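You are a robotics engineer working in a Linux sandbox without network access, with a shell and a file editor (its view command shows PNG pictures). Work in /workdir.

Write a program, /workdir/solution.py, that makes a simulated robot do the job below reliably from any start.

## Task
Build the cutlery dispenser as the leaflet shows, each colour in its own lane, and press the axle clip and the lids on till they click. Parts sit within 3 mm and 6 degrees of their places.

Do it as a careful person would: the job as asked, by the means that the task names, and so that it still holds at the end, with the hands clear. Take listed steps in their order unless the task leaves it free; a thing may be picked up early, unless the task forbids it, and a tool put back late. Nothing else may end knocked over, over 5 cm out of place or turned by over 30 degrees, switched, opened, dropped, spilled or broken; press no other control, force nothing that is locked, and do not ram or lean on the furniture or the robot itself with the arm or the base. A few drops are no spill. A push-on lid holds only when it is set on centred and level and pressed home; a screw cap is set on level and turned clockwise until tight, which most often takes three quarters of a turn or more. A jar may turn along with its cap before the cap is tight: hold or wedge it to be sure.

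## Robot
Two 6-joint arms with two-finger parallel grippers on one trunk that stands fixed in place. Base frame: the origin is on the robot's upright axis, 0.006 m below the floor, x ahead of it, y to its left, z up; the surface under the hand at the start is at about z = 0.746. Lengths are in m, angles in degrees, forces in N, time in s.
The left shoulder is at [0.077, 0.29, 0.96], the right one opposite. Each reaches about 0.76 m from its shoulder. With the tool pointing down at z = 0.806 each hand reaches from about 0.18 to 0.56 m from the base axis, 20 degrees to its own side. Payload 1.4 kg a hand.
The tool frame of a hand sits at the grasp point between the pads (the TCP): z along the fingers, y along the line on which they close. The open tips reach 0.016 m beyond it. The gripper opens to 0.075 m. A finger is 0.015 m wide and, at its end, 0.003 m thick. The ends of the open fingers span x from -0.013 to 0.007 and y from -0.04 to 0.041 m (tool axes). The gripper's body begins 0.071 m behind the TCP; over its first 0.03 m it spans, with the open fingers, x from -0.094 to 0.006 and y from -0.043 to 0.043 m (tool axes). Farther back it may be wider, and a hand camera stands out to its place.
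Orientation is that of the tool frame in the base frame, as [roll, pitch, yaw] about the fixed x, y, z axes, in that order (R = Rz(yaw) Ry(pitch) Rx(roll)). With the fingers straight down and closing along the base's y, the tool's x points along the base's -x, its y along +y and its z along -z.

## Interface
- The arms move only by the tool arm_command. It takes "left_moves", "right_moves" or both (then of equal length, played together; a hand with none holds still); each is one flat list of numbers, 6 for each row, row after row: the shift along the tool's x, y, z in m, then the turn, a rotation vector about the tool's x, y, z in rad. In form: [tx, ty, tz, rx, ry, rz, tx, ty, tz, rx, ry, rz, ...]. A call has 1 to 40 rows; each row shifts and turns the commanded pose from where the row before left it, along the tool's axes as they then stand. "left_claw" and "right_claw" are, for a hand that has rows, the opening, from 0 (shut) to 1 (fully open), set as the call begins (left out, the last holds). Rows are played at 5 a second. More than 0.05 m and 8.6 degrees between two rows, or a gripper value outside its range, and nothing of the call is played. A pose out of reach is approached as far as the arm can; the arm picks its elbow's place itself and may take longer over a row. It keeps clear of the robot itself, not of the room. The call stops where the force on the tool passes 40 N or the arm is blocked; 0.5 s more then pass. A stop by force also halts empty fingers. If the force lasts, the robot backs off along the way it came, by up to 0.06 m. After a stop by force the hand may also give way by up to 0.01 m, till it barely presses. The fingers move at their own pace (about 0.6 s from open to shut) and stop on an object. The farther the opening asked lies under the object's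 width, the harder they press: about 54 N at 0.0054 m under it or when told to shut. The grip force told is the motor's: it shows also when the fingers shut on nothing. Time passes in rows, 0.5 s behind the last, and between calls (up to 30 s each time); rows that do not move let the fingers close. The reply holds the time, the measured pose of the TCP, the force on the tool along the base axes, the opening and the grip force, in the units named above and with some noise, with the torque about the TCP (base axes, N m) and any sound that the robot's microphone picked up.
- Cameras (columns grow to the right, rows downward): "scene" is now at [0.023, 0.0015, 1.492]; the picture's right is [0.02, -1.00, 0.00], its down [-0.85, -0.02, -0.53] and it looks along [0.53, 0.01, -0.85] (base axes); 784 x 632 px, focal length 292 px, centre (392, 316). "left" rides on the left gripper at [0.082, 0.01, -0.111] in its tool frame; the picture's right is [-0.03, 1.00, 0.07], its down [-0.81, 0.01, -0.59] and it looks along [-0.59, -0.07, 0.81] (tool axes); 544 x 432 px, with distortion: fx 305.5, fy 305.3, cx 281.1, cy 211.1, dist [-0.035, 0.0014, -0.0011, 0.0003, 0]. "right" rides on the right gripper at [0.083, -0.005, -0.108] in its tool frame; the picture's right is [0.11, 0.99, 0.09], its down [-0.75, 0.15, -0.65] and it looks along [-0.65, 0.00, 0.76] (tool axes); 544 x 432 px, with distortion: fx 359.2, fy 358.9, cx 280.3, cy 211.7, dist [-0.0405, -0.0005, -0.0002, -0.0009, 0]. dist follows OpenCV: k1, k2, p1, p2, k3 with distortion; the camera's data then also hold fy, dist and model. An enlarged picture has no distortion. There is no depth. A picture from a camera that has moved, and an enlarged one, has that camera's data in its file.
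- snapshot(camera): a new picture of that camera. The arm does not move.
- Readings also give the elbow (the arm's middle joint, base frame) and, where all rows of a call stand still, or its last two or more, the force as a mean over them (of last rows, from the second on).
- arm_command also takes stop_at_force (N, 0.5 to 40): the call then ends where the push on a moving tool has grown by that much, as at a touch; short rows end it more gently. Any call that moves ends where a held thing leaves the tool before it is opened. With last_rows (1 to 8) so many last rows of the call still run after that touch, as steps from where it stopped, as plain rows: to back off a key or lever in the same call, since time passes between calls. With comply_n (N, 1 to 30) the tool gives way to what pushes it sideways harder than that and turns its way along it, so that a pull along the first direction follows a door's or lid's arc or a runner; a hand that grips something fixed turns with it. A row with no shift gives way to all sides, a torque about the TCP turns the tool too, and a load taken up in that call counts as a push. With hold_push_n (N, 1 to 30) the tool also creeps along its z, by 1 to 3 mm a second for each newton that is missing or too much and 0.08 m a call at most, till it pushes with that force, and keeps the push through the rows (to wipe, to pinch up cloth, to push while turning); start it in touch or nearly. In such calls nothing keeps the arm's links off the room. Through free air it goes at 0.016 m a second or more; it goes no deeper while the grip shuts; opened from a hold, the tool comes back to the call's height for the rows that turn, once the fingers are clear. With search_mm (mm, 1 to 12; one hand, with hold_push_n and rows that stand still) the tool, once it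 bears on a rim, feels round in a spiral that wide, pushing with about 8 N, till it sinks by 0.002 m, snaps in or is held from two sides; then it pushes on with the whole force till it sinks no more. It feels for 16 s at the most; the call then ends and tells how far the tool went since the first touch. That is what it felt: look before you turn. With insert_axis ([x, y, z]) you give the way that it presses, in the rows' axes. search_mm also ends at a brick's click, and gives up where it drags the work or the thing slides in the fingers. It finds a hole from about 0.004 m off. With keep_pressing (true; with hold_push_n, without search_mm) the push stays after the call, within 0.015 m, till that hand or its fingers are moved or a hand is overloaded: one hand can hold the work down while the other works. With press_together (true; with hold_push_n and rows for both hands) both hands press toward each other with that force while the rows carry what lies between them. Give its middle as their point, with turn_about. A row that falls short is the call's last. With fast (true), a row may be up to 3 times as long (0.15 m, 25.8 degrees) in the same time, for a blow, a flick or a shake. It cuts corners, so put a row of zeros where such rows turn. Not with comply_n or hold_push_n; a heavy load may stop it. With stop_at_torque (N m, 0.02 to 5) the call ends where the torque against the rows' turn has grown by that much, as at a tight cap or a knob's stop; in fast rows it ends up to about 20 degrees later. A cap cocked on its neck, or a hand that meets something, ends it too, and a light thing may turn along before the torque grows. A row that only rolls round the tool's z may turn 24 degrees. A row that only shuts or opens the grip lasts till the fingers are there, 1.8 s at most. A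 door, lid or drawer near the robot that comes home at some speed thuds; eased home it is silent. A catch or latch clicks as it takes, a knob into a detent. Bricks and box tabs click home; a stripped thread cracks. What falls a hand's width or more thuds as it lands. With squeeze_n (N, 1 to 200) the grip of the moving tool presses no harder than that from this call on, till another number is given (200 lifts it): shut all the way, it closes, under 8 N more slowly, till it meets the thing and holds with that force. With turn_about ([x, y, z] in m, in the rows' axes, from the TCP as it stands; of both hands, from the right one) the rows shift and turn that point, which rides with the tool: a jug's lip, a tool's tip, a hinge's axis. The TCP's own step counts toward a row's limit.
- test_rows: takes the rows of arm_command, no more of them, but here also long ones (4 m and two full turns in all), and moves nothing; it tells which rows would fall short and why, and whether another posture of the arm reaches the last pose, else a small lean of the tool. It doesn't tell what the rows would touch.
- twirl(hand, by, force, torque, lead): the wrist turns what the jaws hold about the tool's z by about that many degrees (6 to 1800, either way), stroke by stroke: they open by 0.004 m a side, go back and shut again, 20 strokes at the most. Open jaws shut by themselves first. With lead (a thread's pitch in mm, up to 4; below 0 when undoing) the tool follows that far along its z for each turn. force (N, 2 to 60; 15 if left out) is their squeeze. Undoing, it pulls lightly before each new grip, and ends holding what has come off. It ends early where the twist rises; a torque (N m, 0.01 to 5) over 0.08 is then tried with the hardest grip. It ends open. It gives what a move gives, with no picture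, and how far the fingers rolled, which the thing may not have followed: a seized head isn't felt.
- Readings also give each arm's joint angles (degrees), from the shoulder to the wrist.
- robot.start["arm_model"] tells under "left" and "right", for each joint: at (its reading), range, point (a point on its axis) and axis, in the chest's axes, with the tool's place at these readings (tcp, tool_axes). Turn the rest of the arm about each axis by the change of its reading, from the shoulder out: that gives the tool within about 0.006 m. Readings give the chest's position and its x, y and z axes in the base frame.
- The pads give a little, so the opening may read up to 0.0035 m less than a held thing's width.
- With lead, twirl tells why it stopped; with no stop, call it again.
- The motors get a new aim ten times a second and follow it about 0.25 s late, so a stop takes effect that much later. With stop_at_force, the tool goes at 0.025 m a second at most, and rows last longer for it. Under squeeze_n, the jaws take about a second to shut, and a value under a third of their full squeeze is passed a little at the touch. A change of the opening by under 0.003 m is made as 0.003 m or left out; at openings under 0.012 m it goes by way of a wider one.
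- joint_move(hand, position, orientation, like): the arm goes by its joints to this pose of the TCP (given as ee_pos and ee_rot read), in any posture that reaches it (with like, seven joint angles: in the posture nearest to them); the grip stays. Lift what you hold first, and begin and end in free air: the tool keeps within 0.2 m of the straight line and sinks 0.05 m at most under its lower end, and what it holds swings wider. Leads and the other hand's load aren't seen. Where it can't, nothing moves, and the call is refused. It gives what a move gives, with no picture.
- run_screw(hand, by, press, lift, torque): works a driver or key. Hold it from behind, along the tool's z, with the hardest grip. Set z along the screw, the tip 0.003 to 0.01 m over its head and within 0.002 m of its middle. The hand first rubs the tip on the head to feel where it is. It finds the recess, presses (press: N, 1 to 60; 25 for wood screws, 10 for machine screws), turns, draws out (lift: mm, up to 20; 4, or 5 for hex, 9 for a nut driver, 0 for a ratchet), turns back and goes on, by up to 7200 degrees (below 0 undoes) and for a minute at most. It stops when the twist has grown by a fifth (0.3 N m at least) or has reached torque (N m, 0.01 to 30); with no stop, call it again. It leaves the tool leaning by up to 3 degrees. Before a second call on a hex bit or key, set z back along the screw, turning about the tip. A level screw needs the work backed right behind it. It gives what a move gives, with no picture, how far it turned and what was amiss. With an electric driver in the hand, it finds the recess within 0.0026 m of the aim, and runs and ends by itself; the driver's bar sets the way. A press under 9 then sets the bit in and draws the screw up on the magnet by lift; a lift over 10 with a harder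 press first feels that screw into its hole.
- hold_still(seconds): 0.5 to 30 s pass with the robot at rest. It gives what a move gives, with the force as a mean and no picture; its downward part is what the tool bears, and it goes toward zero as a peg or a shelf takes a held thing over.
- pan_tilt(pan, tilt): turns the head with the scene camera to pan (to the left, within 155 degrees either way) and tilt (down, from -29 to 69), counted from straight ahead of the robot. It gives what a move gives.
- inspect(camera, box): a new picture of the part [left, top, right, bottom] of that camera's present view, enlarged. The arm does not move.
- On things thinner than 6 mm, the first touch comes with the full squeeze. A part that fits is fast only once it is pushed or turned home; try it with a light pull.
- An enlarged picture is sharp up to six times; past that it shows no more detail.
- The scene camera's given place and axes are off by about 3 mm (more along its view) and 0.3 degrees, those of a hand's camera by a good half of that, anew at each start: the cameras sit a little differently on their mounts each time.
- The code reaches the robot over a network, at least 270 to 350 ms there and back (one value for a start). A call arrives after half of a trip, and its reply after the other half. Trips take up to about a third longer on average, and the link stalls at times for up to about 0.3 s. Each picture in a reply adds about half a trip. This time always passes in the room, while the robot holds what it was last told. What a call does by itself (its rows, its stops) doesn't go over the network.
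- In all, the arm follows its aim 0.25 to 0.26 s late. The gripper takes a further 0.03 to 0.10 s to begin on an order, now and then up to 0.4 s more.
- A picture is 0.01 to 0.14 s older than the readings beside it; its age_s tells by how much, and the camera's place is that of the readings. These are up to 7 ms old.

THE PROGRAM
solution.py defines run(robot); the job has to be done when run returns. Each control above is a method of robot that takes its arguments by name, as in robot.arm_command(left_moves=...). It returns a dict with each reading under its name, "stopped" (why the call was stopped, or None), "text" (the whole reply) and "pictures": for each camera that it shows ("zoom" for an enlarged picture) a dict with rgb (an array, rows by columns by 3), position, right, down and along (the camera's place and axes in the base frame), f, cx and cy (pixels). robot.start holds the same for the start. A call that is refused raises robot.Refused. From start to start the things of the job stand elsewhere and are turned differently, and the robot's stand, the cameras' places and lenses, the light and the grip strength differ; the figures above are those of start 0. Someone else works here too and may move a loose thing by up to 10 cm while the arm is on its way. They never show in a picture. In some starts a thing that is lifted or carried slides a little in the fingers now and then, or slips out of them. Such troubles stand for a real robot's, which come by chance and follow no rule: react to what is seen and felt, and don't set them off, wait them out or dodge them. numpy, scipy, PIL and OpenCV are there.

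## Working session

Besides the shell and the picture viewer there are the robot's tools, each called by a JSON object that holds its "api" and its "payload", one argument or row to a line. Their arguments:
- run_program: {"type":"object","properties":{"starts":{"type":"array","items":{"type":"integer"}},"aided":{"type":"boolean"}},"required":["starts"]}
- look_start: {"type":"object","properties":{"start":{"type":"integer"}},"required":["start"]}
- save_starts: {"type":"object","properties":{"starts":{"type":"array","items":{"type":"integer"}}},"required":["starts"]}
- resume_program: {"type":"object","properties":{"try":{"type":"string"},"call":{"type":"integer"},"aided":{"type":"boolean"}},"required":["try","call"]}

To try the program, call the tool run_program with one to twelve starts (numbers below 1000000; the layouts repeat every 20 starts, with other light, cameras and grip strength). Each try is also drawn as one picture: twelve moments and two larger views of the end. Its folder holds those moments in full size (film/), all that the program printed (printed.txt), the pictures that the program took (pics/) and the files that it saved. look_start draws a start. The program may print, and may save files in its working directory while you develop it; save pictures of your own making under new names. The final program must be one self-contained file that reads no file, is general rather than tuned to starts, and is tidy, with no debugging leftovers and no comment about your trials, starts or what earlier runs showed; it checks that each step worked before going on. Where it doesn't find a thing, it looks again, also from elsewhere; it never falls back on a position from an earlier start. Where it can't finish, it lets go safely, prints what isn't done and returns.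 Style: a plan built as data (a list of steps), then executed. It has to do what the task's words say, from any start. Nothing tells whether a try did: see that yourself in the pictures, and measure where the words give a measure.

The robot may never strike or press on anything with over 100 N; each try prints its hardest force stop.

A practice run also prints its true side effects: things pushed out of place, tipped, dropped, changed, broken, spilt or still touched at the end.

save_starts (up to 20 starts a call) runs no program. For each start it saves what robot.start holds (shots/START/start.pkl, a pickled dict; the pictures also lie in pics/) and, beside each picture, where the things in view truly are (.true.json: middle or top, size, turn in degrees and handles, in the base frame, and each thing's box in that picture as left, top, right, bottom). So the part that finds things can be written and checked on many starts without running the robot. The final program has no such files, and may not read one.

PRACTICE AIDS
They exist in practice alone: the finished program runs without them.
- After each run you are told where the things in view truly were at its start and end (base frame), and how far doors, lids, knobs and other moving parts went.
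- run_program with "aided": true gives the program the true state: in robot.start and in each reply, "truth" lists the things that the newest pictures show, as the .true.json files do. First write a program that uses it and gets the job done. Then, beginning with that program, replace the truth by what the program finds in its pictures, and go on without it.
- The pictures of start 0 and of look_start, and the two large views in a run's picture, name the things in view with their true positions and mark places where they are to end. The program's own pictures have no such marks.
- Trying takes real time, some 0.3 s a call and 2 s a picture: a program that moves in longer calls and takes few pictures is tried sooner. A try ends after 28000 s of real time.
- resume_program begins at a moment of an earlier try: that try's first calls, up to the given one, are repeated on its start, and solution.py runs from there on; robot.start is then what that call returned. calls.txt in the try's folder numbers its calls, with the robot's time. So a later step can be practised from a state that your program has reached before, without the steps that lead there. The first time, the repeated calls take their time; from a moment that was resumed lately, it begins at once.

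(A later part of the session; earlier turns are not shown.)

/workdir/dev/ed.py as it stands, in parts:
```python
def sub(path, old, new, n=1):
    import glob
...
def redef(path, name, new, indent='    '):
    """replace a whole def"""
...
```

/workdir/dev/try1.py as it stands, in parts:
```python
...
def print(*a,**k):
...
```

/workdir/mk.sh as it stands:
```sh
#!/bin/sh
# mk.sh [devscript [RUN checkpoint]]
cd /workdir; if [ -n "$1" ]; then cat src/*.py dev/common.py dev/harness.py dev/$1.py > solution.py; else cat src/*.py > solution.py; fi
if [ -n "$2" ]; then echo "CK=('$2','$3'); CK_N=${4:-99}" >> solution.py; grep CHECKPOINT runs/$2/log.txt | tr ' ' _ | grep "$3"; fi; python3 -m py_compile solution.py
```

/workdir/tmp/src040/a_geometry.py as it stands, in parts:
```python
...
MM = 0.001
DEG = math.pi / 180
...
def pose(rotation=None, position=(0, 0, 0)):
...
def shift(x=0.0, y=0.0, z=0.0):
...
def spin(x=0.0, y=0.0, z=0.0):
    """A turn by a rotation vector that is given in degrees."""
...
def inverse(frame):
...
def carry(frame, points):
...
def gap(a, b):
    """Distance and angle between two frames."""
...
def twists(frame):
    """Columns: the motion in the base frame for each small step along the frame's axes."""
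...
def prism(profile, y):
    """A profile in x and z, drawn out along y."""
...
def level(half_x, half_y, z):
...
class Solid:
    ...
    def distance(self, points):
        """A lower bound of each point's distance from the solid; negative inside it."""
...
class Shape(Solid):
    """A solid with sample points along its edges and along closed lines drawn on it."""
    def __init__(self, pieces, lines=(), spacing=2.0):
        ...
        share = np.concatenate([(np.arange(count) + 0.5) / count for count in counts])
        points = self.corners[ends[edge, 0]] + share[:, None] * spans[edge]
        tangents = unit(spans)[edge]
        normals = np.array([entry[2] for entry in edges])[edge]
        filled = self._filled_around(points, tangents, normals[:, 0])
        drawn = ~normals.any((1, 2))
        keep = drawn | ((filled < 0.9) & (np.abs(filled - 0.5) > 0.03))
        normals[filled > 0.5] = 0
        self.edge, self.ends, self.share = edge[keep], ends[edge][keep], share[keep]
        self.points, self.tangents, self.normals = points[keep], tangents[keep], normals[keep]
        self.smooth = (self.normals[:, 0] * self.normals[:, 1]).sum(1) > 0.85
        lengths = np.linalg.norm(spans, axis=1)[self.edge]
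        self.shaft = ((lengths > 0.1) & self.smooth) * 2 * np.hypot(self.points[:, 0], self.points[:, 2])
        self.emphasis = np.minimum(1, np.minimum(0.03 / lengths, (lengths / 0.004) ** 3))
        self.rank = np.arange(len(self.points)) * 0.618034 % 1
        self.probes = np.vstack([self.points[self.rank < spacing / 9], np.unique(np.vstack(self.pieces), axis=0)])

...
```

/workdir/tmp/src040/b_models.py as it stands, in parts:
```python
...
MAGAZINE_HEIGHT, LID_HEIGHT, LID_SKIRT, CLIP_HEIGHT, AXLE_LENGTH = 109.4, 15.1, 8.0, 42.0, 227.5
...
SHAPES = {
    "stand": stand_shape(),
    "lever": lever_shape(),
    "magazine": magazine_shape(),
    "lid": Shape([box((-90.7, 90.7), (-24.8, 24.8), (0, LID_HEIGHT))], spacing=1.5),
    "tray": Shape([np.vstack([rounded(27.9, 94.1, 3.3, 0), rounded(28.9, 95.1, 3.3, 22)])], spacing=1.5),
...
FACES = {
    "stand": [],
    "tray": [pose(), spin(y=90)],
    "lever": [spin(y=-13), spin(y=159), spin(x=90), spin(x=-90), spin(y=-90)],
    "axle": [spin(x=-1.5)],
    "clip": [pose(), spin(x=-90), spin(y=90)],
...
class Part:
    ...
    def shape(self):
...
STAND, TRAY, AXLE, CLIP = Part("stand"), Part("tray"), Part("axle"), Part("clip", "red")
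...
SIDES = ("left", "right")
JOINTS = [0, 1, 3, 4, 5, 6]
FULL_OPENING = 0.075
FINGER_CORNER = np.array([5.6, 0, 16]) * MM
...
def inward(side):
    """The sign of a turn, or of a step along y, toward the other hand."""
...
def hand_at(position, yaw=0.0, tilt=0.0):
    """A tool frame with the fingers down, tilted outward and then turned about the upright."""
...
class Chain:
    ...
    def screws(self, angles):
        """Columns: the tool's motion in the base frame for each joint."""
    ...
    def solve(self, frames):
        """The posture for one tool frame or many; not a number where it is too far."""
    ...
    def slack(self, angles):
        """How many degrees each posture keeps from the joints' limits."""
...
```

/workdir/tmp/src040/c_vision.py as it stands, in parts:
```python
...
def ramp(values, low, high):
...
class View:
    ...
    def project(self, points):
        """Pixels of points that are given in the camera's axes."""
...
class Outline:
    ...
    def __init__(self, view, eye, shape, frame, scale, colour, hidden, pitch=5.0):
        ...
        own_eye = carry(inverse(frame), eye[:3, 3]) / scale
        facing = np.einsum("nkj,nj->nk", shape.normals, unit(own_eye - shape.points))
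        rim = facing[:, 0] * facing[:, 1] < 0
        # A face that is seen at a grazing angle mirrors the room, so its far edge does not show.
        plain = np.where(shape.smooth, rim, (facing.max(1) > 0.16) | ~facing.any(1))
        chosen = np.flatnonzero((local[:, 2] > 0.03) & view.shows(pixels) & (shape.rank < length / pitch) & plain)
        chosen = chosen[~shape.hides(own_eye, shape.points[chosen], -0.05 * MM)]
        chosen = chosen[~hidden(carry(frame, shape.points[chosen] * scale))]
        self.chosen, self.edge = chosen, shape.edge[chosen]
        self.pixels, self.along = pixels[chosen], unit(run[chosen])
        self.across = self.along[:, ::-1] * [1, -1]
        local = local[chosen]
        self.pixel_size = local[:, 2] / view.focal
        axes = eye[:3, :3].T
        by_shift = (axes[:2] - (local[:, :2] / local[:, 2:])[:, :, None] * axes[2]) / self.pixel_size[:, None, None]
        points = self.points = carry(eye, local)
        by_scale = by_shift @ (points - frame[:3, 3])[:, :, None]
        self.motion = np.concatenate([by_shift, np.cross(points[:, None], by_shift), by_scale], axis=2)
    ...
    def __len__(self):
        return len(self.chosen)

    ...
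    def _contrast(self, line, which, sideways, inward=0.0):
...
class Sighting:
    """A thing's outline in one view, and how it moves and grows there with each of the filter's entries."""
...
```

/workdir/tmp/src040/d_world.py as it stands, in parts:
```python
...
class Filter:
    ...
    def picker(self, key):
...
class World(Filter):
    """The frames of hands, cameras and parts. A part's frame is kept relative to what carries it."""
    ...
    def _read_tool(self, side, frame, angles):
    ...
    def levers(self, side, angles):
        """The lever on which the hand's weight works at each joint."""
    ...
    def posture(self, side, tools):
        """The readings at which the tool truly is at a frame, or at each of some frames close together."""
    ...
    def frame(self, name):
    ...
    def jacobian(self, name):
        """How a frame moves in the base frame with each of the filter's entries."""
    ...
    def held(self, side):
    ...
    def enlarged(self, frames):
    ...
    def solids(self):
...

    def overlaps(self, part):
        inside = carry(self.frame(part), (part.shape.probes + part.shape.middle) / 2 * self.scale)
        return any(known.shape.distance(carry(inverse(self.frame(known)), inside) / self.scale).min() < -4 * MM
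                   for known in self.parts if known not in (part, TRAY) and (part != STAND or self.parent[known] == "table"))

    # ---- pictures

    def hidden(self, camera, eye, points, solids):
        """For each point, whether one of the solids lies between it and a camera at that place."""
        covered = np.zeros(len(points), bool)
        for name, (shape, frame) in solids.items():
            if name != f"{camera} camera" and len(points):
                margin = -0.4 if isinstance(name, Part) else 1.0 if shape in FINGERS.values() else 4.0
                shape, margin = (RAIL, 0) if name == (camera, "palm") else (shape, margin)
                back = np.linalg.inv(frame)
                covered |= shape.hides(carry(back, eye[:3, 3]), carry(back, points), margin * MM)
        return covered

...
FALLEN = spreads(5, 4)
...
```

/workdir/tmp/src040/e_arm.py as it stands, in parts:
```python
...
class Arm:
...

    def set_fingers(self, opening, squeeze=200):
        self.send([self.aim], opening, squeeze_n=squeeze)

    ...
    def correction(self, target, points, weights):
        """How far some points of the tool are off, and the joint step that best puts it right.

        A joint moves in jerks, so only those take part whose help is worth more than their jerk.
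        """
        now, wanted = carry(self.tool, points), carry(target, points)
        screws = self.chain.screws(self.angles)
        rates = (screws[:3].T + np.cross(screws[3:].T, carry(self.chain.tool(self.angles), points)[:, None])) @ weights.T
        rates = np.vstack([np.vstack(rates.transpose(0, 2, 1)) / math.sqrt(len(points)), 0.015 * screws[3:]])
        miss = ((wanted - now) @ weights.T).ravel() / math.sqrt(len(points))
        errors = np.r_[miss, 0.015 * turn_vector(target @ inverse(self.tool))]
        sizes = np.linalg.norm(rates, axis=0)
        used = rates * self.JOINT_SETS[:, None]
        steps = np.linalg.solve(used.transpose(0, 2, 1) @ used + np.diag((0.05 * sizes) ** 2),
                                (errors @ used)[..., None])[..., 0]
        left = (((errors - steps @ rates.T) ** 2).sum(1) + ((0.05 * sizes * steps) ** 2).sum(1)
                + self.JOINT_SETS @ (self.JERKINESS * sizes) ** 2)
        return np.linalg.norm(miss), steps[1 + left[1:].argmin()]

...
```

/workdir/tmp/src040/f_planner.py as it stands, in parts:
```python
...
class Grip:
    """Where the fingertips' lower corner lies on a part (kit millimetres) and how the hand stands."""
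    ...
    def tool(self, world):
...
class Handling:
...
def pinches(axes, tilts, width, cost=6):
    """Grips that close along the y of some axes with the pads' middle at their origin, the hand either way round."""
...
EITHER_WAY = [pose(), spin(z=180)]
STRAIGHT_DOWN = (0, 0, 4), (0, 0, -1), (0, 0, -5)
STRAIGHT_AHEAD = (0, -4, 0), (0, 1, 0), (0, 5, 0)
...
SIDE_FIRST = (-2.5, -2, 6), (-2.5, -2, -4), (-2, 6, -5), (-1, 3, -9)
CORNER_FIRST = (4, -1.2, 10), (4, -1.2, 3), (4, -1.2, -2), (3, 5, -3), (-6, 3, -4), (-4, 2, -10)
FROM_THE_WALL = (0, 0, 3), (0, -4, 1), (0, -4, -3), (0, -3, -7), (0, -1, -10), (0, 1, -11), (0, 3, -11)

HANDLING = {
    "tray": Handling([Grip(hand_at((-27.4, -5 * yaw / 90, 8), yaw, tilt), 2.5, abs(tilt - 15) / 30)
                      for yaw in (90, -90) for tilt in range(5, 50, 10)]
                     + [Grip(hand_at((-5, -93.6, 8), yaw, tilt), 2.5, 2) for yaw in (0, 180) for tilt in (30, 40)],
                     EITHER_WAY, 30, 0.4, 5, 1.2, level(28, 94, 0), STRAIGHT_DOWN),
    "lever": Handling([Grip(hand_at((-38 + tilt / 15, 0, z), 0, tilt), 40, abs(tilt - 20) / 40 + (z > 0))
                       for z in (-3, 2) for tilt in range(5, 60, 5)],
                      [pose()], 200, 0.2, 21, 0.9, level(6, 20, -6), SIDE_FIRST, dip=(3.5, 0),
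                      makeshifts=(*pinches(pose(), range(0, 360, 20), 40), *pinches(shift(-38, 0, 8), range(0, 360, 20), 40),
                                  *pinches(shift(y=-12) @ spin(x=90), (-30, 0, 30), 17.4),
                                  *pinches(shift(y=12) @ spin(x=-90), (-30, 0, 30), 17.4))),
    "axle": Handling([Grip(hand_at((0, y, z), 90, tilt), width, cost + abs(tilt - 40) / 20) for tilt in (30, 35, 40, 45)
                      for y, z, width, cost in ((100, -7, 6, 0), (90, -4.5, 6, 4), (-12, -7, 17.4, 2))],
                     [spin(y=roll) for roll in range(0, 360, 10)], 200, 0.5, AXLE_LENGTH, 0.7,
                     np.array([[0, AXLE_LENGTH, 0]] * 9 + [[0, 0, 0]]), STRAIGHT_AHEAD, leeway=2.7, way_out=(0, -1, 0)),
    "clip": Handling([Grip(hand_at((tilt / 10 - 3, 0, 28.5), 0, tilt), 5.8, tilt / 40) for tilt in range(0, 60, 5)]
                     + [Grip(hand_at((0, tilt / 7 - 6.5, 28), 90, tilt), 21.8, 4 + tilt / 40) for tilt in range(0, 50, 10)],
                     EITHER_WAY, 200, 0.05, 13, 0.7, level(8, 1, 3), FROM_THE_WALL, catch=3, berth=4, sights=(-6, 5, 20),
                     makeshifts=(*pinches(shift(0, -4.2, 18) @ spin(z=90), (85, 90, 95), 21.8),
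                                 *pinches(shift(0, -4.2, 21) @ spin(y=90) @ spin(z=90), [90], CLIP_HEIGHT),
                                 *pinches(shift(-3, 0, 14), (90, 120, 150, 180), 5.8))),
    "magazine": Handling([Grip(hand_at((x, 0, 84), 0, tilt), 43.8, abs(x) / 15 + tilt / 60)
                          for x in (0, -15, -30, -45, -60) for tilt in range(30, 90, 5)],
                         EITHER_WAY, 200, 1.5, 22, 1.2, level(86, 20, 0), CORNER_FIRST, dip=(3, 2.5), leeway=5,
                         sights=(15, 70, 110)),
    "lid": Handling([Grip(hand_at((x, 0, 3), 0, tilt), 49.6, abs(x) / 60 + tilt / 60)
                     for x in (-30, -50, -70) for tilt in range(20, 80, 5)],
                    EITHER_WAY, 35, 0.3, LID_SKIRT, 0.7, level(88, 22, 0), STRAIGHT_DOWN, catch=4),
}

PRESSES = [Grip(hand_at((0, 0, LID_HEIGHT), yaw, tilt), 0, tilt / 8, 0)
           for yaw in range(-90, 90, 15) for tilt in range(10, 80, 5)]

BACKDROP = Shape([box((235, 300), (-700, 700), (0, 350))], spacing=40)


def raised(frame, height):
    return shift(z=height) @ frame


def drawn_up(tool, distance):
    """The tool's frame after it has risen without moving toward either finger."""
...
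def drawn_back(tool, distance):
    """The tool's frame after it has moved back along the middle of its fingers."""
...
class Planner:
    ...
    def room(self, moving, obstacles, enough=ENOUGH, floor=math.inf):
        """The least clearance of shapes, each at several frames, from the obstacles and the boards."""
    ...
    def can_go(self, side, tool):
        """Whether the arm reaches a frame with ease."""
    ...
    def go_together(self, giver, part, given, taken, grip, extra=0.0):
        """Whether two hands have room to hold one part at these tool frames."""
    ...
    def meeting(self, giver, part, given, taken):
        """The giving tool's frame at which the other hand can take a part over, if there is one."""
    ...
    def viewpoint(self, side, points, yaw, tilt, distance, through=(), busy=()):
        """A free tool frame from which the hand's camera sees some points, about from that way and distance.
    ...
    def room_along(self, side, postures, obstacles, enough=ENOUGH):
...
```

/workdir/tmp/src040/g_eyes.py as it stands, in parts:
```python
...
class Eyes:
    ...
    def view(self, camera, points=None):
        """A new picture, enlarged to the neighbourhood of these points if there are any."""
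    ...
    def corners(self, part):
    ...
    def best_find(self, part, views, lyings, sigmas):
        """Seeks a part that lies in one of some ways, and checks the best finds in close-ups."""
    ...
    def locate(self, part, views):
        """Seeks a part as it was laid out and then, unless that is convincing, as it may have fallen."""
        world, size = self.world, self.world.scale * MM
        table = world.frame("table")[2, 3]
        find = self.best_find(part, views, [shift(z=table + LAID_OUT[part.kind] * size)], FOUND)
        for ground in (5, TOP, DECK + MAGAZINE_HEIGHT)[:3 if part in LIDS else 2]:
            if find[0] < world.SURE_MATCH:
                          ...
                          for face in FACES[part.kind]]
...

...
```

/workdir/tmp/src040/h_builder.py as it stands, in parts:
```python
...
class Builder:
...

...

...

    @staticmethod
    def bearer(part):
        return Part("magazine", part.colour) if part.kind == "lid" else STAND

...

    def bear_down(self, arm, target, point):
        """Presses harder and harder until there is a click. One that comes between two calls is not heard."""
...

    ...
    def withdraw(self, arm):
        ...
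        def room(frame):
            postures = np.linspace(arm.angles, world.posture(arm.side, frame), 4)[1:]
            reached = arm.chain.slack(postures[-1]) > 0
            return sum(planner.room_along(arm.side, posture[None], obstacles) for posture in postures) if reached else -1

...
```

View /workdir/tmp/m.jpg

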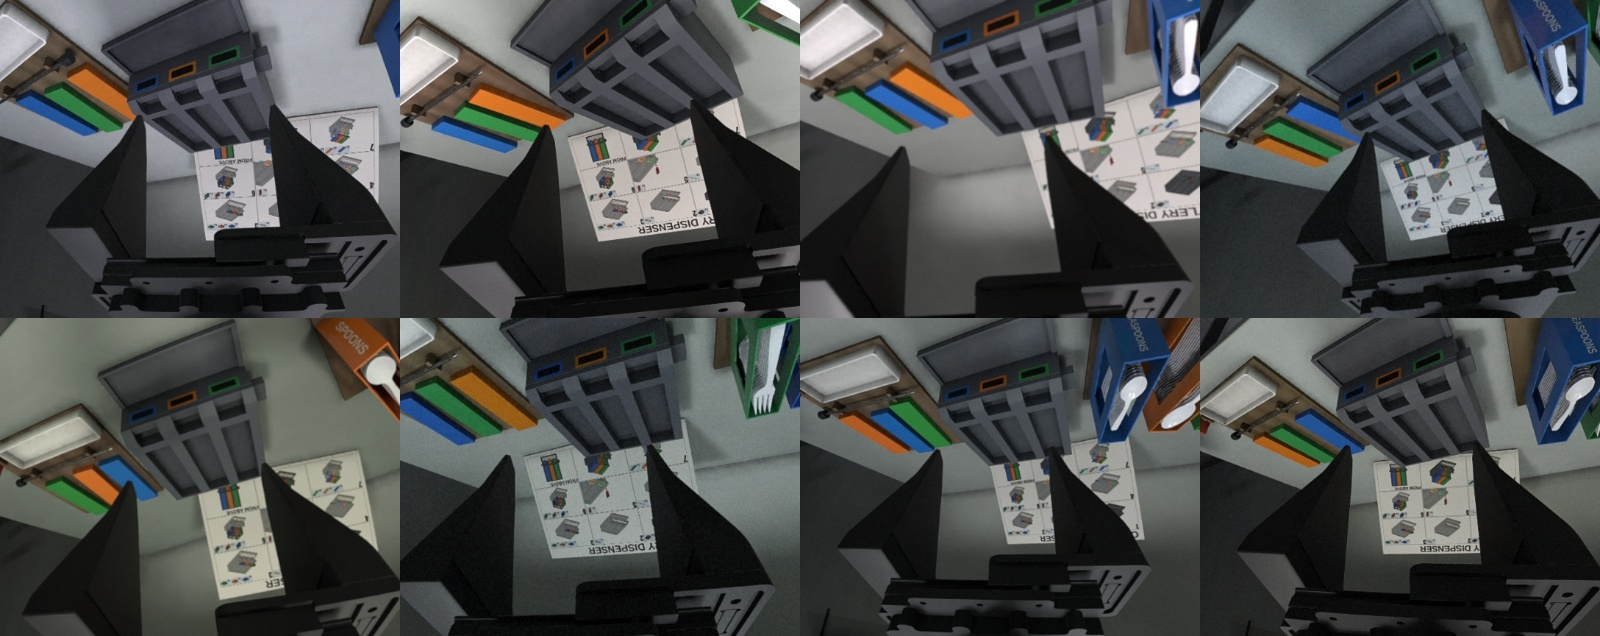

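```bash
cd /workdir && cat dev/ed.py | head -30; awk 'length>120{print FILENAME":"FNR": "$0}' src/*.py; sed -n 1,200p dev/harness.py | cut -c1-220
```

```text
def sub(path, old, new, n=1):
    import glob
    path=glob.glob('/workdir/src/'+path+'_*.py')[0] if len(path)==1 else path
    s=open(path).read(); assert s.count(old)>=1,(path,old); assert n==0 or s.count(old)==n,(path,old,s.count(old)); open(path,'w').write(s.replace(old,new))
def redef(path, name, new, indent='    '):
    """replace a whole def"""
    import glob,re
    path=glob.glob('/workdir/src/'+path+'_*.py')[0] if len(path)==1 else path
    s=open(path).read(); m=list(re.finditer(r'^%sdef %s\(.*\n(?:(?:%s[ ]+.*)?\n)*'%(indent,name,indent),s,re.M)); assert len(m)==1,(name,len(m))
    old=m[0].group(0); tail=old[len(old.rstrip('\n')):]
    open(path,'w').write(s[:m[0].start()]+(new.strip('\n')+tail if new else '')+s[m[0].end():])
src/b_models.py:53:     return Shape([prism(prong, thick), prism(prong * [-1, 1], thick), prism([*flank, *flank * [-1, 1]], thick)], spacing=1)
src/c_vision.py:138:         strength = ((here >= before) & (here > after)) * ramp(here, 0.12, 0.6) * ramp(here / (strongest + 1e-6), 0.2, 0.7)
src/c_vision.py:157:             return np.mean([np.tanh(self._contrast(line, which, range(-6, 7, 3), depth) / 0.7) for depth in depths], axis=0)
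src/c_vision.py:244:     guesses = np.vstack([np.zeros(len(sizes)), rng.normal(size=(count, len(sizes))) * rng.uniform(0.4, 1.4, (count, 1))])
src/c_vision.py:350:             tries[:, :12] += np.stack([slides.real, slides.imag, np.resize([0, math.pi * (turned > 90)], slides.shape)], -1)
src/d_world.py:93:         self._read_tool(side, pose(rotation, reply[f"{side}_ee_pos"]), np.radians(reply[f"{side}_joint angles"])[JOINTS])
src/d_world.py:252:                    for known in self.parts if known not in (part, TRAY) and (part != STAND or self.parent[known] == "table"))
src/d_world.py:281:                 sightings.append(Sighting(name, outline, np.vstack([moves, self.picker("scale") * isinstance(name, Part)])))
src/e_arm.py:103:         band = self.FRICTION + self.FRICTION_BY_LEVER * np.abs(self.world.levers(self.side, postures[-1])) + self.extra_friction
src/e_arm.py:152:         rates = (screws[:3].T + np.cross(screws[3:].T, carry(self.chain.tool(self.angles), points)[:, None])) @ weights.T
src/f_planner.py:77:     return [Grip(axes @ spin(y=180 - tilt) @ spin(z=roll) @ shift(6, 0, 6), width, cost) for tilt in tilts for roll in (0, 180)]
src/f_planner.py:97:                       makeshifts=(*pinches(pose(), range(0, 360, 20), 40), *pinches(shift(-38, 0, 8), range(0, 360, 20), 40),
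src/f_planner.py:105:                      + [Grip(hand_at((0, tilt / 7 - 6.5, 28), 90, tilt), 21.8, 4 + tilt / 40) for tilt in range(0, 50, 10)],
src/f_planner.py:106:                      EITHER_WAY, 200, 0.05, 13, 0.7, level(8, 1, 3), FROM_THE_WALL, catch=3, berth=4, sights=(-6, 5, 20),
src/f_planner.py:155:         solids = {part: (part.shape, world.enlarged(world.frame(part))) for part in world.parts if part != world.held(side)}
src/f_planner.py:187:         body = min(self.room(solids[2:], obstacles), self.room([(shape, at[:1]) for shape, at in solids[2:4]], own_load))
src/f_planner.py:239:             if self.go_together(given.side, part, *tools, grip, MM) and self.meeting(given.side, part, *tools) is not None:
src/f_planner.py:244:         """The holds that lead from taking a part to seating it and the likeness in which it is seated, if there are any."""
src/g_eyes.py:80:             fresh = all(gap(frame, known)[0] > 0.008 or frame[2, :3] @ known[2, :3] < 0.99 for _, known, _, _ in checked)
src/g_eyes.py:95:                 lyings = [shift(z=table + ground * size - carry(face, part.shape.corners * world.scale)[:, 2].min()) @ face
src/g_eyes.py:106:         pixels = np.rint(view.project(carry(inverse(self.world.frame(f"{view.camera} camera")), points))).astype(np.int32)
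src/g_eyes.py:112:         return [self.view(camera, None if camera in SIDES else self.corners(part)) for camera, whole in self.whole.items()
src/h_builder.py:46:         target = self.planner.viewpoint(arm.side, np.array([point]), inward(arm.side) * yaw, tilt, distance, self.world.parts)
src/h_builder.py:121:         return any(distance < handling.leeway * MM * lenience and angle < 5 * DEG * lenience for distance, angle in gaps)
src/h_builder.py:312:         return frame @ inverse(held), carry(held, handling.leading * world.scale * MM), np.eye(3) - 0.6 * np.outer(way, way)
src/h_builder.py:367:         headroom = next((height for height in (0.026, 0.013) if self.planner.can_go(arm.side, raised(start, height))), 0)
src/h_builder.py:543:             return sum(planner.room_along(arm.side, posture[None], obstacles) for posture in postures) if reached else -1
src/h_builder.py:546:             ways = [raised(arm.tool, 0.04), drawn_up(arm.tool, 0.04), drawn_back(arm.tool, 0.04), shift(-0.03, 0, 0.02) @ arm.tool]
import pickle,time,sys,os,traceback
np.set_printoptions(precision=2,suppress=True,linewidth=200)
LOG=open('log.txt','w'); STATE=dict(clock=0,calls=0,pic=0,depth=0,truth=None,view=None)
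def log(*a): print('%4.0f'%STATE['clock'],' '*STATE['depth'],*a,file=LOG,flush=True)
class Tap:
    def __init__(s,r): s.r=r; s.start=r.start; s.Refused=r.Refused
    def __getattr__(s,n):
        if n.startswith('__'): raise AttributeError(n)
        def f(**k):
            STATE['calls']+=1
            r=getattr(s.r,n)(**k); STATE['clock']=r.get('clock',STATE['clock'])
            if r.get('truth') and r.get('pictures') and k.get('camera')=='scene': STATE['truth']=r['truth']
            odd=[l for l in r['text'].split('\n') if n in('arm_command','joint_move','hold_still') and not l.startswith(('clock','left_','right_','chest','head','left joints','right joints','stops so far'))]
            if odd: log('TEXT',odd,r['stopped'])
            return r
        return f
    def __reduce__(s): return (type(None),())
def short(a):
    if isinstance(a,Arm): return a.side
    if isinstance(a,Hold): return '%s %.1f %s'%(a.side,a.cost,short(a.grip))
    if isinstance(a,Grip): return 'grip(%s z%s c%.1f)'%(a.corner[:3,3].round(0),a.corner[:3,2].round(2),a.cost)
    if isinstance(a,np.ndarray) and a.shape==(4,4): return str((a[:3,3]*1000).round(0))
    if isinstance(a,list): return '[..]'
    return '%.4f'%a if isinstance(a,float) else str(a)
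def trace(cls,name,after=None):
    g=getattr(cls,name,None)
    if g is None: return
    def f(s,*a,**k):
        if not after: log(name,*map(short,a))
        STATE['depth']+=1
        try: r=g(s,*a,**k)
        finally: STATE['depth']-=1
        if after: after(s,r,*a,**k)
        return r
    setattr(cls,name,f)
U=np.r_[[MM]*3,[DEG]*3]
def rel(p):
    b=STATE['b']
    try: return (step_between(b.seat(p),b.world.frame(p))/U).round(1)
    except Exception: return ''
def a_follow(s,r,postures,opening=None,thrust=None):
    p=s.world.held(s.side)
    log('mv',s.side[0],len(postures),'' if thrust is None else 'T%.0f'%np.linalg.norm(thrust[0]),'err',((postures[-1]-s.angles)/DEG).round(1),'F',np.round(s.reply[s.side+'_contact_force']),rel(p) if p else '')
def a_push(s,r,target,force,point,**k):
    p=s.world.held(s.side)
    log('push',s.side[0],force,'F',s.reply[s.side+'_contact_force'],'tip',(carry(s.tool,point)/MM).round(1),'rot',(step_between(target,s.tool)/U)[3:].round(1),rel(p) if p else '')
MOVES=[]
_follow=Arm.follow
def follow(s,postures,opening=None,thrust=None):
    free=thrust is None; q0,a0,b0,c0=s.angles.copy(),s.aim.copy(),s.extra_friction.copy(),s.bias.copy(); _follow(s,postures,opening,thrust)
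    MOVES.append((s.side,free,q0,a0,np.array(postures),s.aim.copy(),s.angles.copy(),b0,c0))
Arm.follow=follow
OPEN={}
def flush(keep=0):
    for n in sorted(OPEN)[:max(len(OPEN)-keep,0)]:
        v,O=OPEN.pop(n); cv2.imwrite('v/%03d.jpg'%n,draw(v,O.values()),[1,88])
def a_view(s,v,*a,**k):
    flush(2); STATE['pic']+=1; v.n=STATE['pic']; OPEN[v.n]=v,{}
    pickle.dump((v.camera,v.given,v.focal,v.centre,cv2.imencode('.png',v.rgb,[16,1])[1]),open('v/%03d.view'%v.n,'wb'))
_fit=World.fit
def fit(s,views,names,keep=True):
    if not keep or not views: return _fit(s,views,names,keep)
    view=views[0]; view.k=getattr(view,'k',-1)+1; pickle.dump((names,s),open('v/%03d_%d.pkl'%(view.n,view.k),'wb'))
    cam=view.camera+' camera'; before={n:inverse(s.frame(cam))@s.frame(n) for n in names}
    r=_fit(s,views,names,keep); t=[]; S=STATE['sight']
    for n,sc in r.items():
        d,a=gap(before[n],inverse(s.frame(cam))@s.frame(n))
        t.append('%s %.2f'%(str(n)[:9],sc)+(' (%s) d%.1f a%.1f'%(' '.join('%s%.2f/%d'%(x.outline.view.camera[0],x.outline.match(0,.5)[1].mean(),len(x.outline)) for x in S if x.name==n),d/MM,a/DEG) if not t else ''))
    if r:
        for x in S:
            if x.outline.view.n in OPEN: OPEN[x.outline.view.n][1][x.name]=x.outline
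    if t and not(STATE.get("quiet") and min(r.values())>.6 and d<.004): log("fit #%d"%view.n,', '.join(t[:3]))
    return r
trace(World,'_sightings',lambda s,r,*a:STATE.update(sight=r))
World.fit=fit
for n in [k for k,v in vars(Builder).items() if callable(v) and k not in('__init__','seat','short_of_seat','depth','way_to_go','is_seated','watch','look_at_work','guide','aim','seating','present_hold','pick_up','ways_to_
trace(Builder,'watch',lambda s,r,arm,p,*a,**k:log('watch',rel(p),'sd',(s.world.doubt(p,STAND)/U).round(1)))
def a_seated(s,r,p,**k):
    t=''
    if STATE['truth']:
        B,_=truth_frames(STATE['truth'])
        if p in B and STAND in B: t='true %s'%(step_between(B[STAND]@inverse(s.world.frame(STAND))@s.seat(p),B[p])/U).round(1)
    log('SEATED',p,r,rel(p),t)
trace(Builder,'is_seated',a_seated)
trace(Arm,'follow',a_follow); trace(Arm,'push',a_push); trace(Eyes,'view',a_view)
trace(Arm,'settle',lambda s,r,*a,**k:log('settled %.2f'%(s.correction(*a[:3])[0]/MM)))
trace(Arm,'set_fingers',lambda s,r,*a,**k:log('fingers',a,s.opening,s.reply[s.side+'_gripper_force']))
def checkpoint(b,name):
    b._calls=STATE['calls']; flush(); pickle.dump(MOVES,open('moves.pkl','wb')); pickle.dump(b,open('ck_%s.pkl'%name.replace(' ','_'),'wb')); log('CHECKPOINT',name,'call',STATE['calls'])
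def restore(robot,path):
    b=pickle.load(open(path,'rb')); b.robot=b.eyes.robot=robot; STATE['calls']=getattr(b,'_calls',355)
    b.planner.whim=0
    for a in b.arms.values(): a.robot=robot; a.heard_click=False
    if not hasattr(b.world,'first_places'):
        w0=pickle.load(open(os.path.dirname(path)+'/ck_put_in_tray.pkl','rb')).world; b.world.first_places={p:w0.value[p] for p in w0.parts}
    return b
import types; _m=types.ModuleType('sol'); sys.modules['sol']=_m
for _c in (Builder,World,Arm,Eyes,Planner,Part,Grip,Chain,View): _c.__module__='sol'; setattr(_m,_c.__name__,_c)
_stock=Builder.take_stock
def take_stock(s,*a):
    STATE['quiet']=1
    try: _stock(s,*a)
    finally: STATE['quiet']=0
Builder.take_stock=take_stock
trace(Builder,'find_again',lambda s,r,p:log('found',p,rel(p)))
```

```bash
cd /workdir && cat > tmp/e1.py <<'E'
exec(open('dev/ed.py').read())
import re
sub('b','''    return Shape([prism(prong, thick), prism(prong * [-1, 1], thick), prism([*flank, *flank * [-1, 1]], thick)], spacing=1)''',
'''    profiles = prong, prong * [-1, 1], [*flank, *flank * [-1, 1]]
    return Shape([prism(profile, thick) for profile in profiles], spacing=1)''')
sub('c','''        strength = ((here >= before) & (here > after)) * ramp(here, 0.12, 0.6) * ramp(here / (strongest + 1e-6), 0.2, 0.7)''',
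'''        peak = (here >= before) & (here > after)
        strength = peak * ramp(here, 0.12, 0.6) * ramp(here / (strongest + 1e-6), 0.2, 0.7)''')
sub('c','''            return np.mean([np.tanh(self._contrast(line, which, range(-6, 7, 3), depth) / 0.7) for depth in depths], axis=0)''',
'''            contrasts = np.array([self._contrast(line, which, range(-6, 7, 3), depth) for depth in depths])
            return np.tanh(contrasts / 0.7).mean(0)''')
sub('c','''    guesses = np.vstack([np.zeros(len(sizes)), rng.normal(size=(count, len(sizes))) * rng.uniform(0.4, 1.4, (count, 1))])''',
'''    scatter = rng.normal(size=(count, len(sizes))) * rng.uniform(0.4, 1.4, (count, 1))
    guesses = np.vstack([np.zeros(len(sizes)), scatter])''')
sub('c','''            tries[:, :12] += np.stack([slides.real, slides.imag, np.resize([0, math.pi * (turned > 90)], slides.shape)], -1)''',
'''            flips = np.resize([0, math.pi * (turned > 90)], slides.shape)
            tries[:, :12] += np.stack([slides.real, slides.imag, flips], -1)''')
sub('c','''        self.chosen, self.edge = chosen, shape.edge[chosen]
''','')
sub('c','return len(self.chosen)','return len(self.pixels)')
sub('d','''        self._read_tool(side, pose(rotation, reply[f"{side}_ee_pos"]), np.radians(reply[f"{side}_joint angles"])[JOINTS])''',
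'''        angles = np.radians(reply[f"{side}_joint angles"])[JOINTS]
        self._read_tool(side, pose(rotation, reply[f"{side}_ee_pos"]), angles)''')
redef('d','overlaps','''
    def overlaps(self, part):
        inside = carry(self.frame(part), (part.shape.probes + part.shape.middle) / 2 * self.scale)
        others = [known for known in self.parts
                  if known not in (part, TRAY) and (part != STAND or self.parent[known] == "table")]
        return any(known.shape.distance(carry(inverse(self.frame(known)), inside) / self.scale).min() < -4 * MM
                   for known in others)
''')
sub('d','''                sightings.append(Sighting(name, outline, np.vstack([moves, self.picker("scale") * isinstance(name, Part)])))''',
'''                growth = self.picker("scale") * isinstance(name, Part)
                sightings.append(Sighting(name, outline, np.vstack([moves, growth])))''')
redef('d','doubt','')
sub('d','''    def hidden(self, camera, eye, points, solids):''','''    @staticmethod
    def hidden(camera, eye, points, solids):''')
sub('h','''    def bear_down(self, arm, target, point):''','''    @staticmethod
    def bear_down(arm, target, point):''')
sub('e','''        band = self.FRICTION + self.FRICTION_BY_LEVER * np.abs(self.world.levers(self.side, postures[-1])) + self.extra_friction''',
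'''        levers = np.abs(self.world.levers(self.side, postures[-1]))
        band = self.FRICTION + self.FRICTION_BY_LEVER * levers + self.extra_friction''')
sub('e','''        screws = self.chain.screws(self.angles)
        rates = (screws[:3].T + np.cross(screws[3:].T, carry(self.chain.tool(self.angles), points)[:, None])) @ weights.T''',
'''        screws, as_read = self.chain.screws(self.angles), carry(self.chain.tool(self.angles), points)
        rates = (screws[:3].T + np.cross(screws[3:].T, as_read[:, None])) @ weights.T''')
sub('f','''    return [Grip(axes @ spin(y=180 - tilt) @ spin(z=roll) @ shift(6, 0, 6), width, cost) for tilt in tilts for roll in (0, 180)]''',
'''    return [Grip(axes @ spin(y=180 - tilt) @ spin(z=roll) @ shift(6, 0, 6), width, cost)
            for tilt in tilts for roll in (0, 180)]''')
s=open('src/f_planner.py').read()
a=s.index('HANDLING = {'); b=s.index('PRESSES =')
s=s[:a]+'''HANDLING = {
    "tray": Handling(
        grips=[Grip(hand_at((-27.4, -5 * yaw / 90, 8), yaw, tilt), 2.5, abs(tilt - 15) / 30)
               for yaw in (90, -90) for tilt in range(5, 50, 10)]
        + [Grip(hand_at((-5, -93.6, 8), yaw, tilt), 2.5, 2) for yaw in (0, 180) for tilt in (30, 40)],
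        likenesses=EITHER_WAY, squeeze=30, weight=0.4,
        depth=5, tolerance=1.2, leading=level(28, 94, 0), entry=STRAIGHT_DOWN),
    "lever": Handling(
        grips=[Grip(hand_at((-38 + tilt / 15, 0, z), 0, tilt), 40, abs(tilt - 20) / 40 + (z > 0))
               for z in (-3, 2) for tilt in range(5, 60, 5)],
        makeshifts=(*pinches(pose(), range(0, 360, 20), 40),
                    *pinches(shift(-38, 0, 8), range(0, 360, 20), 40),
                    *pinches(shift(y=-12) @ spin(x=90), (-30, 0, 30), 17.4),
                    *pinches(shift(y=12) @ spin(x=-90), (-30, 0, 30), 17.4)),
        likenesses=[pose()], squeeze=FULL_SQUEEZE, weight=0.2,
        depth=21, tolerance=0.9, leading=level(6, 20, -6), entry=SIDE_FIRST, dip=(3.5, 0)),
    "axle": Handling(
        grips=[Grip(hand_at((0, y, z), 90, tilt), width, cost + abs(tilt - 40) / 20) for tilt in (30, 35, 40, 45)
               for y, z, width, cost in ((100, -7, 6, 0), (90, -4.5, 6, 4), (-12, -7, 17.4, 2))],
        likenesses=[spin(y=roll) for roll in range(0, 360, 10)], squeeze=FULL_SQUEEZE, weight=0.5,
        depth=AXLE_LENGTH, tolerance=0.7, leading=np.array([[0, AXLE_LENGTH, 0]] * 9 + [[0, 0, 0]]),
        entry=STRAIGHT_AHEAD, leeway=2.7, way_out=(0, -1, 0)),
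    "clip": Handling(
        grips=[Grip(hand_at((tilt / 10 - 3, 0, 28.5), 0, tilt), 5.8, tilt / 40) for tilt in range(0, 60, 5)]
        + [Grip(hand_at((0, tilt / 7 - 6.5, 28), 90, tilt), 21.8, 4 + tilt / 40) for tilt in range(0, 50, 10)],
        makeshifts=(*pinches(shift(0, -4.2, 18) @ spin(z=90), (85, 90, 95), 21.8),
                    *pinches(shift(0, -4.2, 21) @ spin(y=90) @ spin(z=90), [90], CLIP_HEIGHT),
                    *pinches(shift(-3, 0, 14), (90, 120, 150, 180), 5.8)),
        likenesses=EITHER_WAY, squeeze=FULL_SQUEEZE, weight=0.05,
        depth=13, tolerance=0.7, leading=level(8, 1, 3), entry=FROM_THE_WALL, catch=3, berth=4, sights=(-6, 5, 20)),
    "magazine": Handling(
        grips=[Grip(hand_at((x, 0, 84), 0, tilt), 43.8, abs(x) / 15 + tilt / 60)
               for x in (0, -15, -30, -45, -60) for tilt in range(30, 90, 5)],
        likenesses=EITHER_WAY, squeeze=FULL_SQUEEZE, weight=1.5,
        depth=22, tolerance=1.2, leading=level(86, 20, 0), entry=CORNER_FIRST, dip=(3, 2.5), leeway=5,
        sights=(15, 70, 110)),
    "lid": Handling(
        grips=[Grip(hand_at((x, 0, 3), 0, tilt), 49.6, abs(x) / 60 + tilt / 60)
               for x in (-30, -50, -70) for tilt in range(20, 80, 5)],
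        likenesses=EITHER_WAY, squeeze=35, weight=0.3,
        depth=LID_SKIRT, tolerance=0.7, leading=level(88, 22, 0), entry=STRAIGHT_DOWN, catch=4),
}

'''+s[b:]
open('src/f_planner.py','w').write(s)
sub('b','FULL_OPENING = 0.075','FULL_OPENING, FULL_SQUEEZE = 0.075, 200')
sub('e','squeeze=200','squeeze=FULL_SQUEEZE')
sub('f','''        solids = {part: (part.shape, world.enlarged(world.frame(part))) for part in world.parts if part != world.held(side)}''',
'''        solids = {part: (part.shape, world.enlarged(world.frame(part)))
                  for part in world.parts if part != world.held(side)}''')
sub('f','''        body = min(self.room(solids[2:], obstacles), self.room([(shape, at[:1]) for shape, at in solids[2:4]], own_load))''',
'''        palm_and_camera = [(shape, at[:1]) for shape, at in solids[2:4]]
        body = min(self.room(solids[2:], obstacles), self.room(palm_and_camera, own_load))''')
sub('f','''            if self.go_together(given.side, part, *tools, grip, MM) and self.meeting(given.side, part, *tools) is not None:''',
'''            if (self.go_together(given.side, part, *tools, grip, MM)
                    and self.meeting(given.side, part, *tools) is not None):''')
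sub('f','''The holds that lead from taking a part to seating it and the likeness in which it is seated, if there are any.''','''The holds that lead from taking a part to seating it, if any, and the likeness in which it is seated.''')
sub('g','''            fresh = all(gap(frame, known)[0] > 0.008 or frame[2, :3] @ known[2, :3] < 0.99 for _, known, _, _ in checked)''',
'''            fresh = all(gap(frame, known)[0] > 0.008 or frame[2, :3] @ known[2, :3] < 0.99 for _, known, *_ in checked)''')
sub('g','''                lyings = [shift(z=table + ground * size - carry(face, part.shape.corners * world.scale)[:, 2].min()) @ face
                          for face in FACES[part.kind]]
                fallen = self.best_find(part, views, lyings, FALLEN)''',
'''                fallen = self.best_find(part, views, [shift(z=table + ground * size) @ face for face in faces], FALLEN)''')
sub('g','''        table = world.frame("table")[2, 3]
        find =''','''        table, corners = world.frame("table")[2, 3], part.shape.corners * world.scale
        faces = [shift(z=-carry(face, corners)[:, 2].min()) @ face for face in FACES[part.kind]]
        find =''')
sub('g','''        pixels = np.rint(view.project(carry(inverse(self.world.frame(f"{view.camera} camera")), points))).astype(np.int32)
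        return cv2.fillConvexPoly(np.zeros(view.rgb.shape[:2], np.uint8), cv2.convexHull(pixels), 1) > 0''',
'''        pixels = view.project(carry(inverse(self.world.frame(f"{view.camera} camera")), points))
        hull = cv2.convexHull(np.rint(pixels).astype(np.int32))
        return cv2.fillConvexPoly(np.zeros(view.rgb.shape[:2], np.uint8), hull, 1) > 0''')
sub('g','''        return [self.view(camera, None if camera in SIDES else self.corners(part)) for camera, whole in self.whole.items()
                if len''','''        return [self.view(camera, None if camera in SIDES else self.corners(part))
                for camera, whole in self.whole.items()
                if len''')
sub('h','''        target = self.planner.viewpoint(arm.side, np.array([point]), inward(arm.side) * yaw, tilt, distance, self.world.parts)''',
'''        yaw *= inward(arm.side)
        target = self.planner.viewpoint(arm.side, np.array([point]), yaw, tilt, distance, self.world.parts)''')
sub('h','''        return any(distance < handling.leeway * MM * lenience and angle < 5 * DEG * lenience for distance, angle in gaps)''',
'''        return any(max(distance / (handling.leeway * MM), angle / (5 * DEG)) < lenience for distance, angle in gaps)''')
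sub('h','''        return frame @ inverse(held), carry(held, handling.leading * world.scale * MM), np.eye(3) - 0.6 * np.outer(way, way)''',
'''        points = carry(held, handling.leading * world.scale * MM)
        return frame @ inverse(held), points, np.eye(3) - 0.6 * np.outer(way, way)''')
sub('h','''        headroom = next((height for height in (0.026, 0.013) if self.planner.can_go(arm.side, raised(start, height))), 0)''',
'''        headroom = next((up for up in (0.026, 0.013) if self.planner.can_go(arm.side, raised(start, up))), 0)''')
sub('h','''            reached = arm.chain.slack(postures[-1]) > 0
            return sum(planner.room_along(arm.side, posture[None], obstacles) for posture in postures) if reached else -1''',
'''            if arm.chain.slack(postures[-1]) <= 0:
                return -1
            return sum(planner.room_along(arm.side, posture[None], obstacles) for posture in postures)''')
sub('h','''            ways = [raised(arm.tool, 0.04), drawn_up(arm.tool, 0.04), drawn_back(arm.tool, 0.04), shift(-0.03, 0, 0.02) @ arm.tool]''',
'''            ways = [way(arm.tool, 0.04) for way in (raised, drawn_up, drawn_back)] + [shift(-0.03, 0, 0.02) @ arm.tool]''')
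sub('a','self.edge, self.ends, self.share = edge[keep], ends[edge][keep], share[keep]\n        ','')
sub('a','np.linalg.norm(spans, axis=1)[self.edge]','np.linalg.norm(spans, axis=1)[edge[keep]]')
h=open('dev/harness.py').read()
if 'def _doubt' not in h:
    h=h.replace("MOVES=[]\n",'''MOVES=[]
def _doubt(self, name, relative_to, point=(0, 0, 0)):
    axes = pose(self.frame(relative_to)[:3, :3], carry(self.frame(name), point))
    rates = np.linalg.solve(twists(axes), self.jacobian(name) - self.jacobian(relative_to))
    return np.sqrt(np.abs(np.diag(rates @ self.covariance @ rates.T)))
World.doubt=_doubt
''')
    open('dev/harness.py','w').write(h)
E
python3 tmp/e1.py; grep -n '\.edge\b\|\.ends\b\|\.share\b\|\.chosen' src/*.py dev/common.py dev/harness.py dev/lib.py dev/try1.py | cut -c1-200; grep -n "vars(Builder)" dev/harness.py | cut -c150-500; awk 'length>120{print FILENAME":"FNR": "$0}' src/*.py; cat dev/try1.py; python3 dev/unused.py
```

```text
,'look_at_work','guide','aim','seating','present_hold','pick_up','ways_to_hold','seek','unload','has_entered','bearer','insist_on_seat','find_again','withdraw','park','line_up','ways_to_seat','ways_to_take')]: trace(Builder,n)
CK=None
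_run=run; _carry=carry_out
def carry_out(b,step):
    if step.action not in('unload','park','calibrate','survey','confirm'): checkpoint(b,step.action+'_'+str(step.subject))
    return _carry(b,step)
_print=print
def print(*a,**k):
    if 'file' not in k: log('SAY',*a)
    _print(*a,**k)
def run(robot):
    os.makedirs('v',exist_ok=True); robot=Tap(robot)
    try:
        if CK:
            b=STATE['b']=restore(robot,'/workdir/runs/%s/ck_%s.pkl'%CK); steps=assembly(b.lanes)
            work_off(b,steps[[(s.action+'_'+str(s.subject)).replace(' ','_') for s in steps].index(CK[1]):][:CK_N])
        else: _run(robot)
    finally: checkpoint(STATE['b'],'end')
_init=Builder.__init__
def init(s,r): STATE['b']=s; _init(s,r)
Builder.__init__=init
never read: ['survey', 'calibrate', 'confirm', 'snap_on', 'press_on', '_']
```

```bash
cd /workdir && sed -i "s/'bearer','insist_on_seat'/'bearer','bear_down','insist_on_seat'/" dev/harness.py && ./mk.sh try1 && python3 - <<'E'
import glob
g={}; exec(''.join(open(f).read() for f in sorted(glob.glob('src/*.py'))),g) if 0 else None
E
cat src/*.py > tmp/new_sol.py; cat tmp/src040/*.py > tmp/old_sol.py; cd tmp && python3 - <<'E'
import numpy as np, new_sol as n, old_sol as o
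for k in n.SHAPES:
    for a in ('points','emphasis','shaft','probes'): assert np.allclose(getattr(n.SHAPES[k],a),getattr(o.SHAPES[k],a)),(k,a)
for k in n.HANDLING:
    a,b=n.HANDLING[k],o.HANDLING[k]
    assert repr(a)==repr(b),k
print('same')
E
```

```text
same
```

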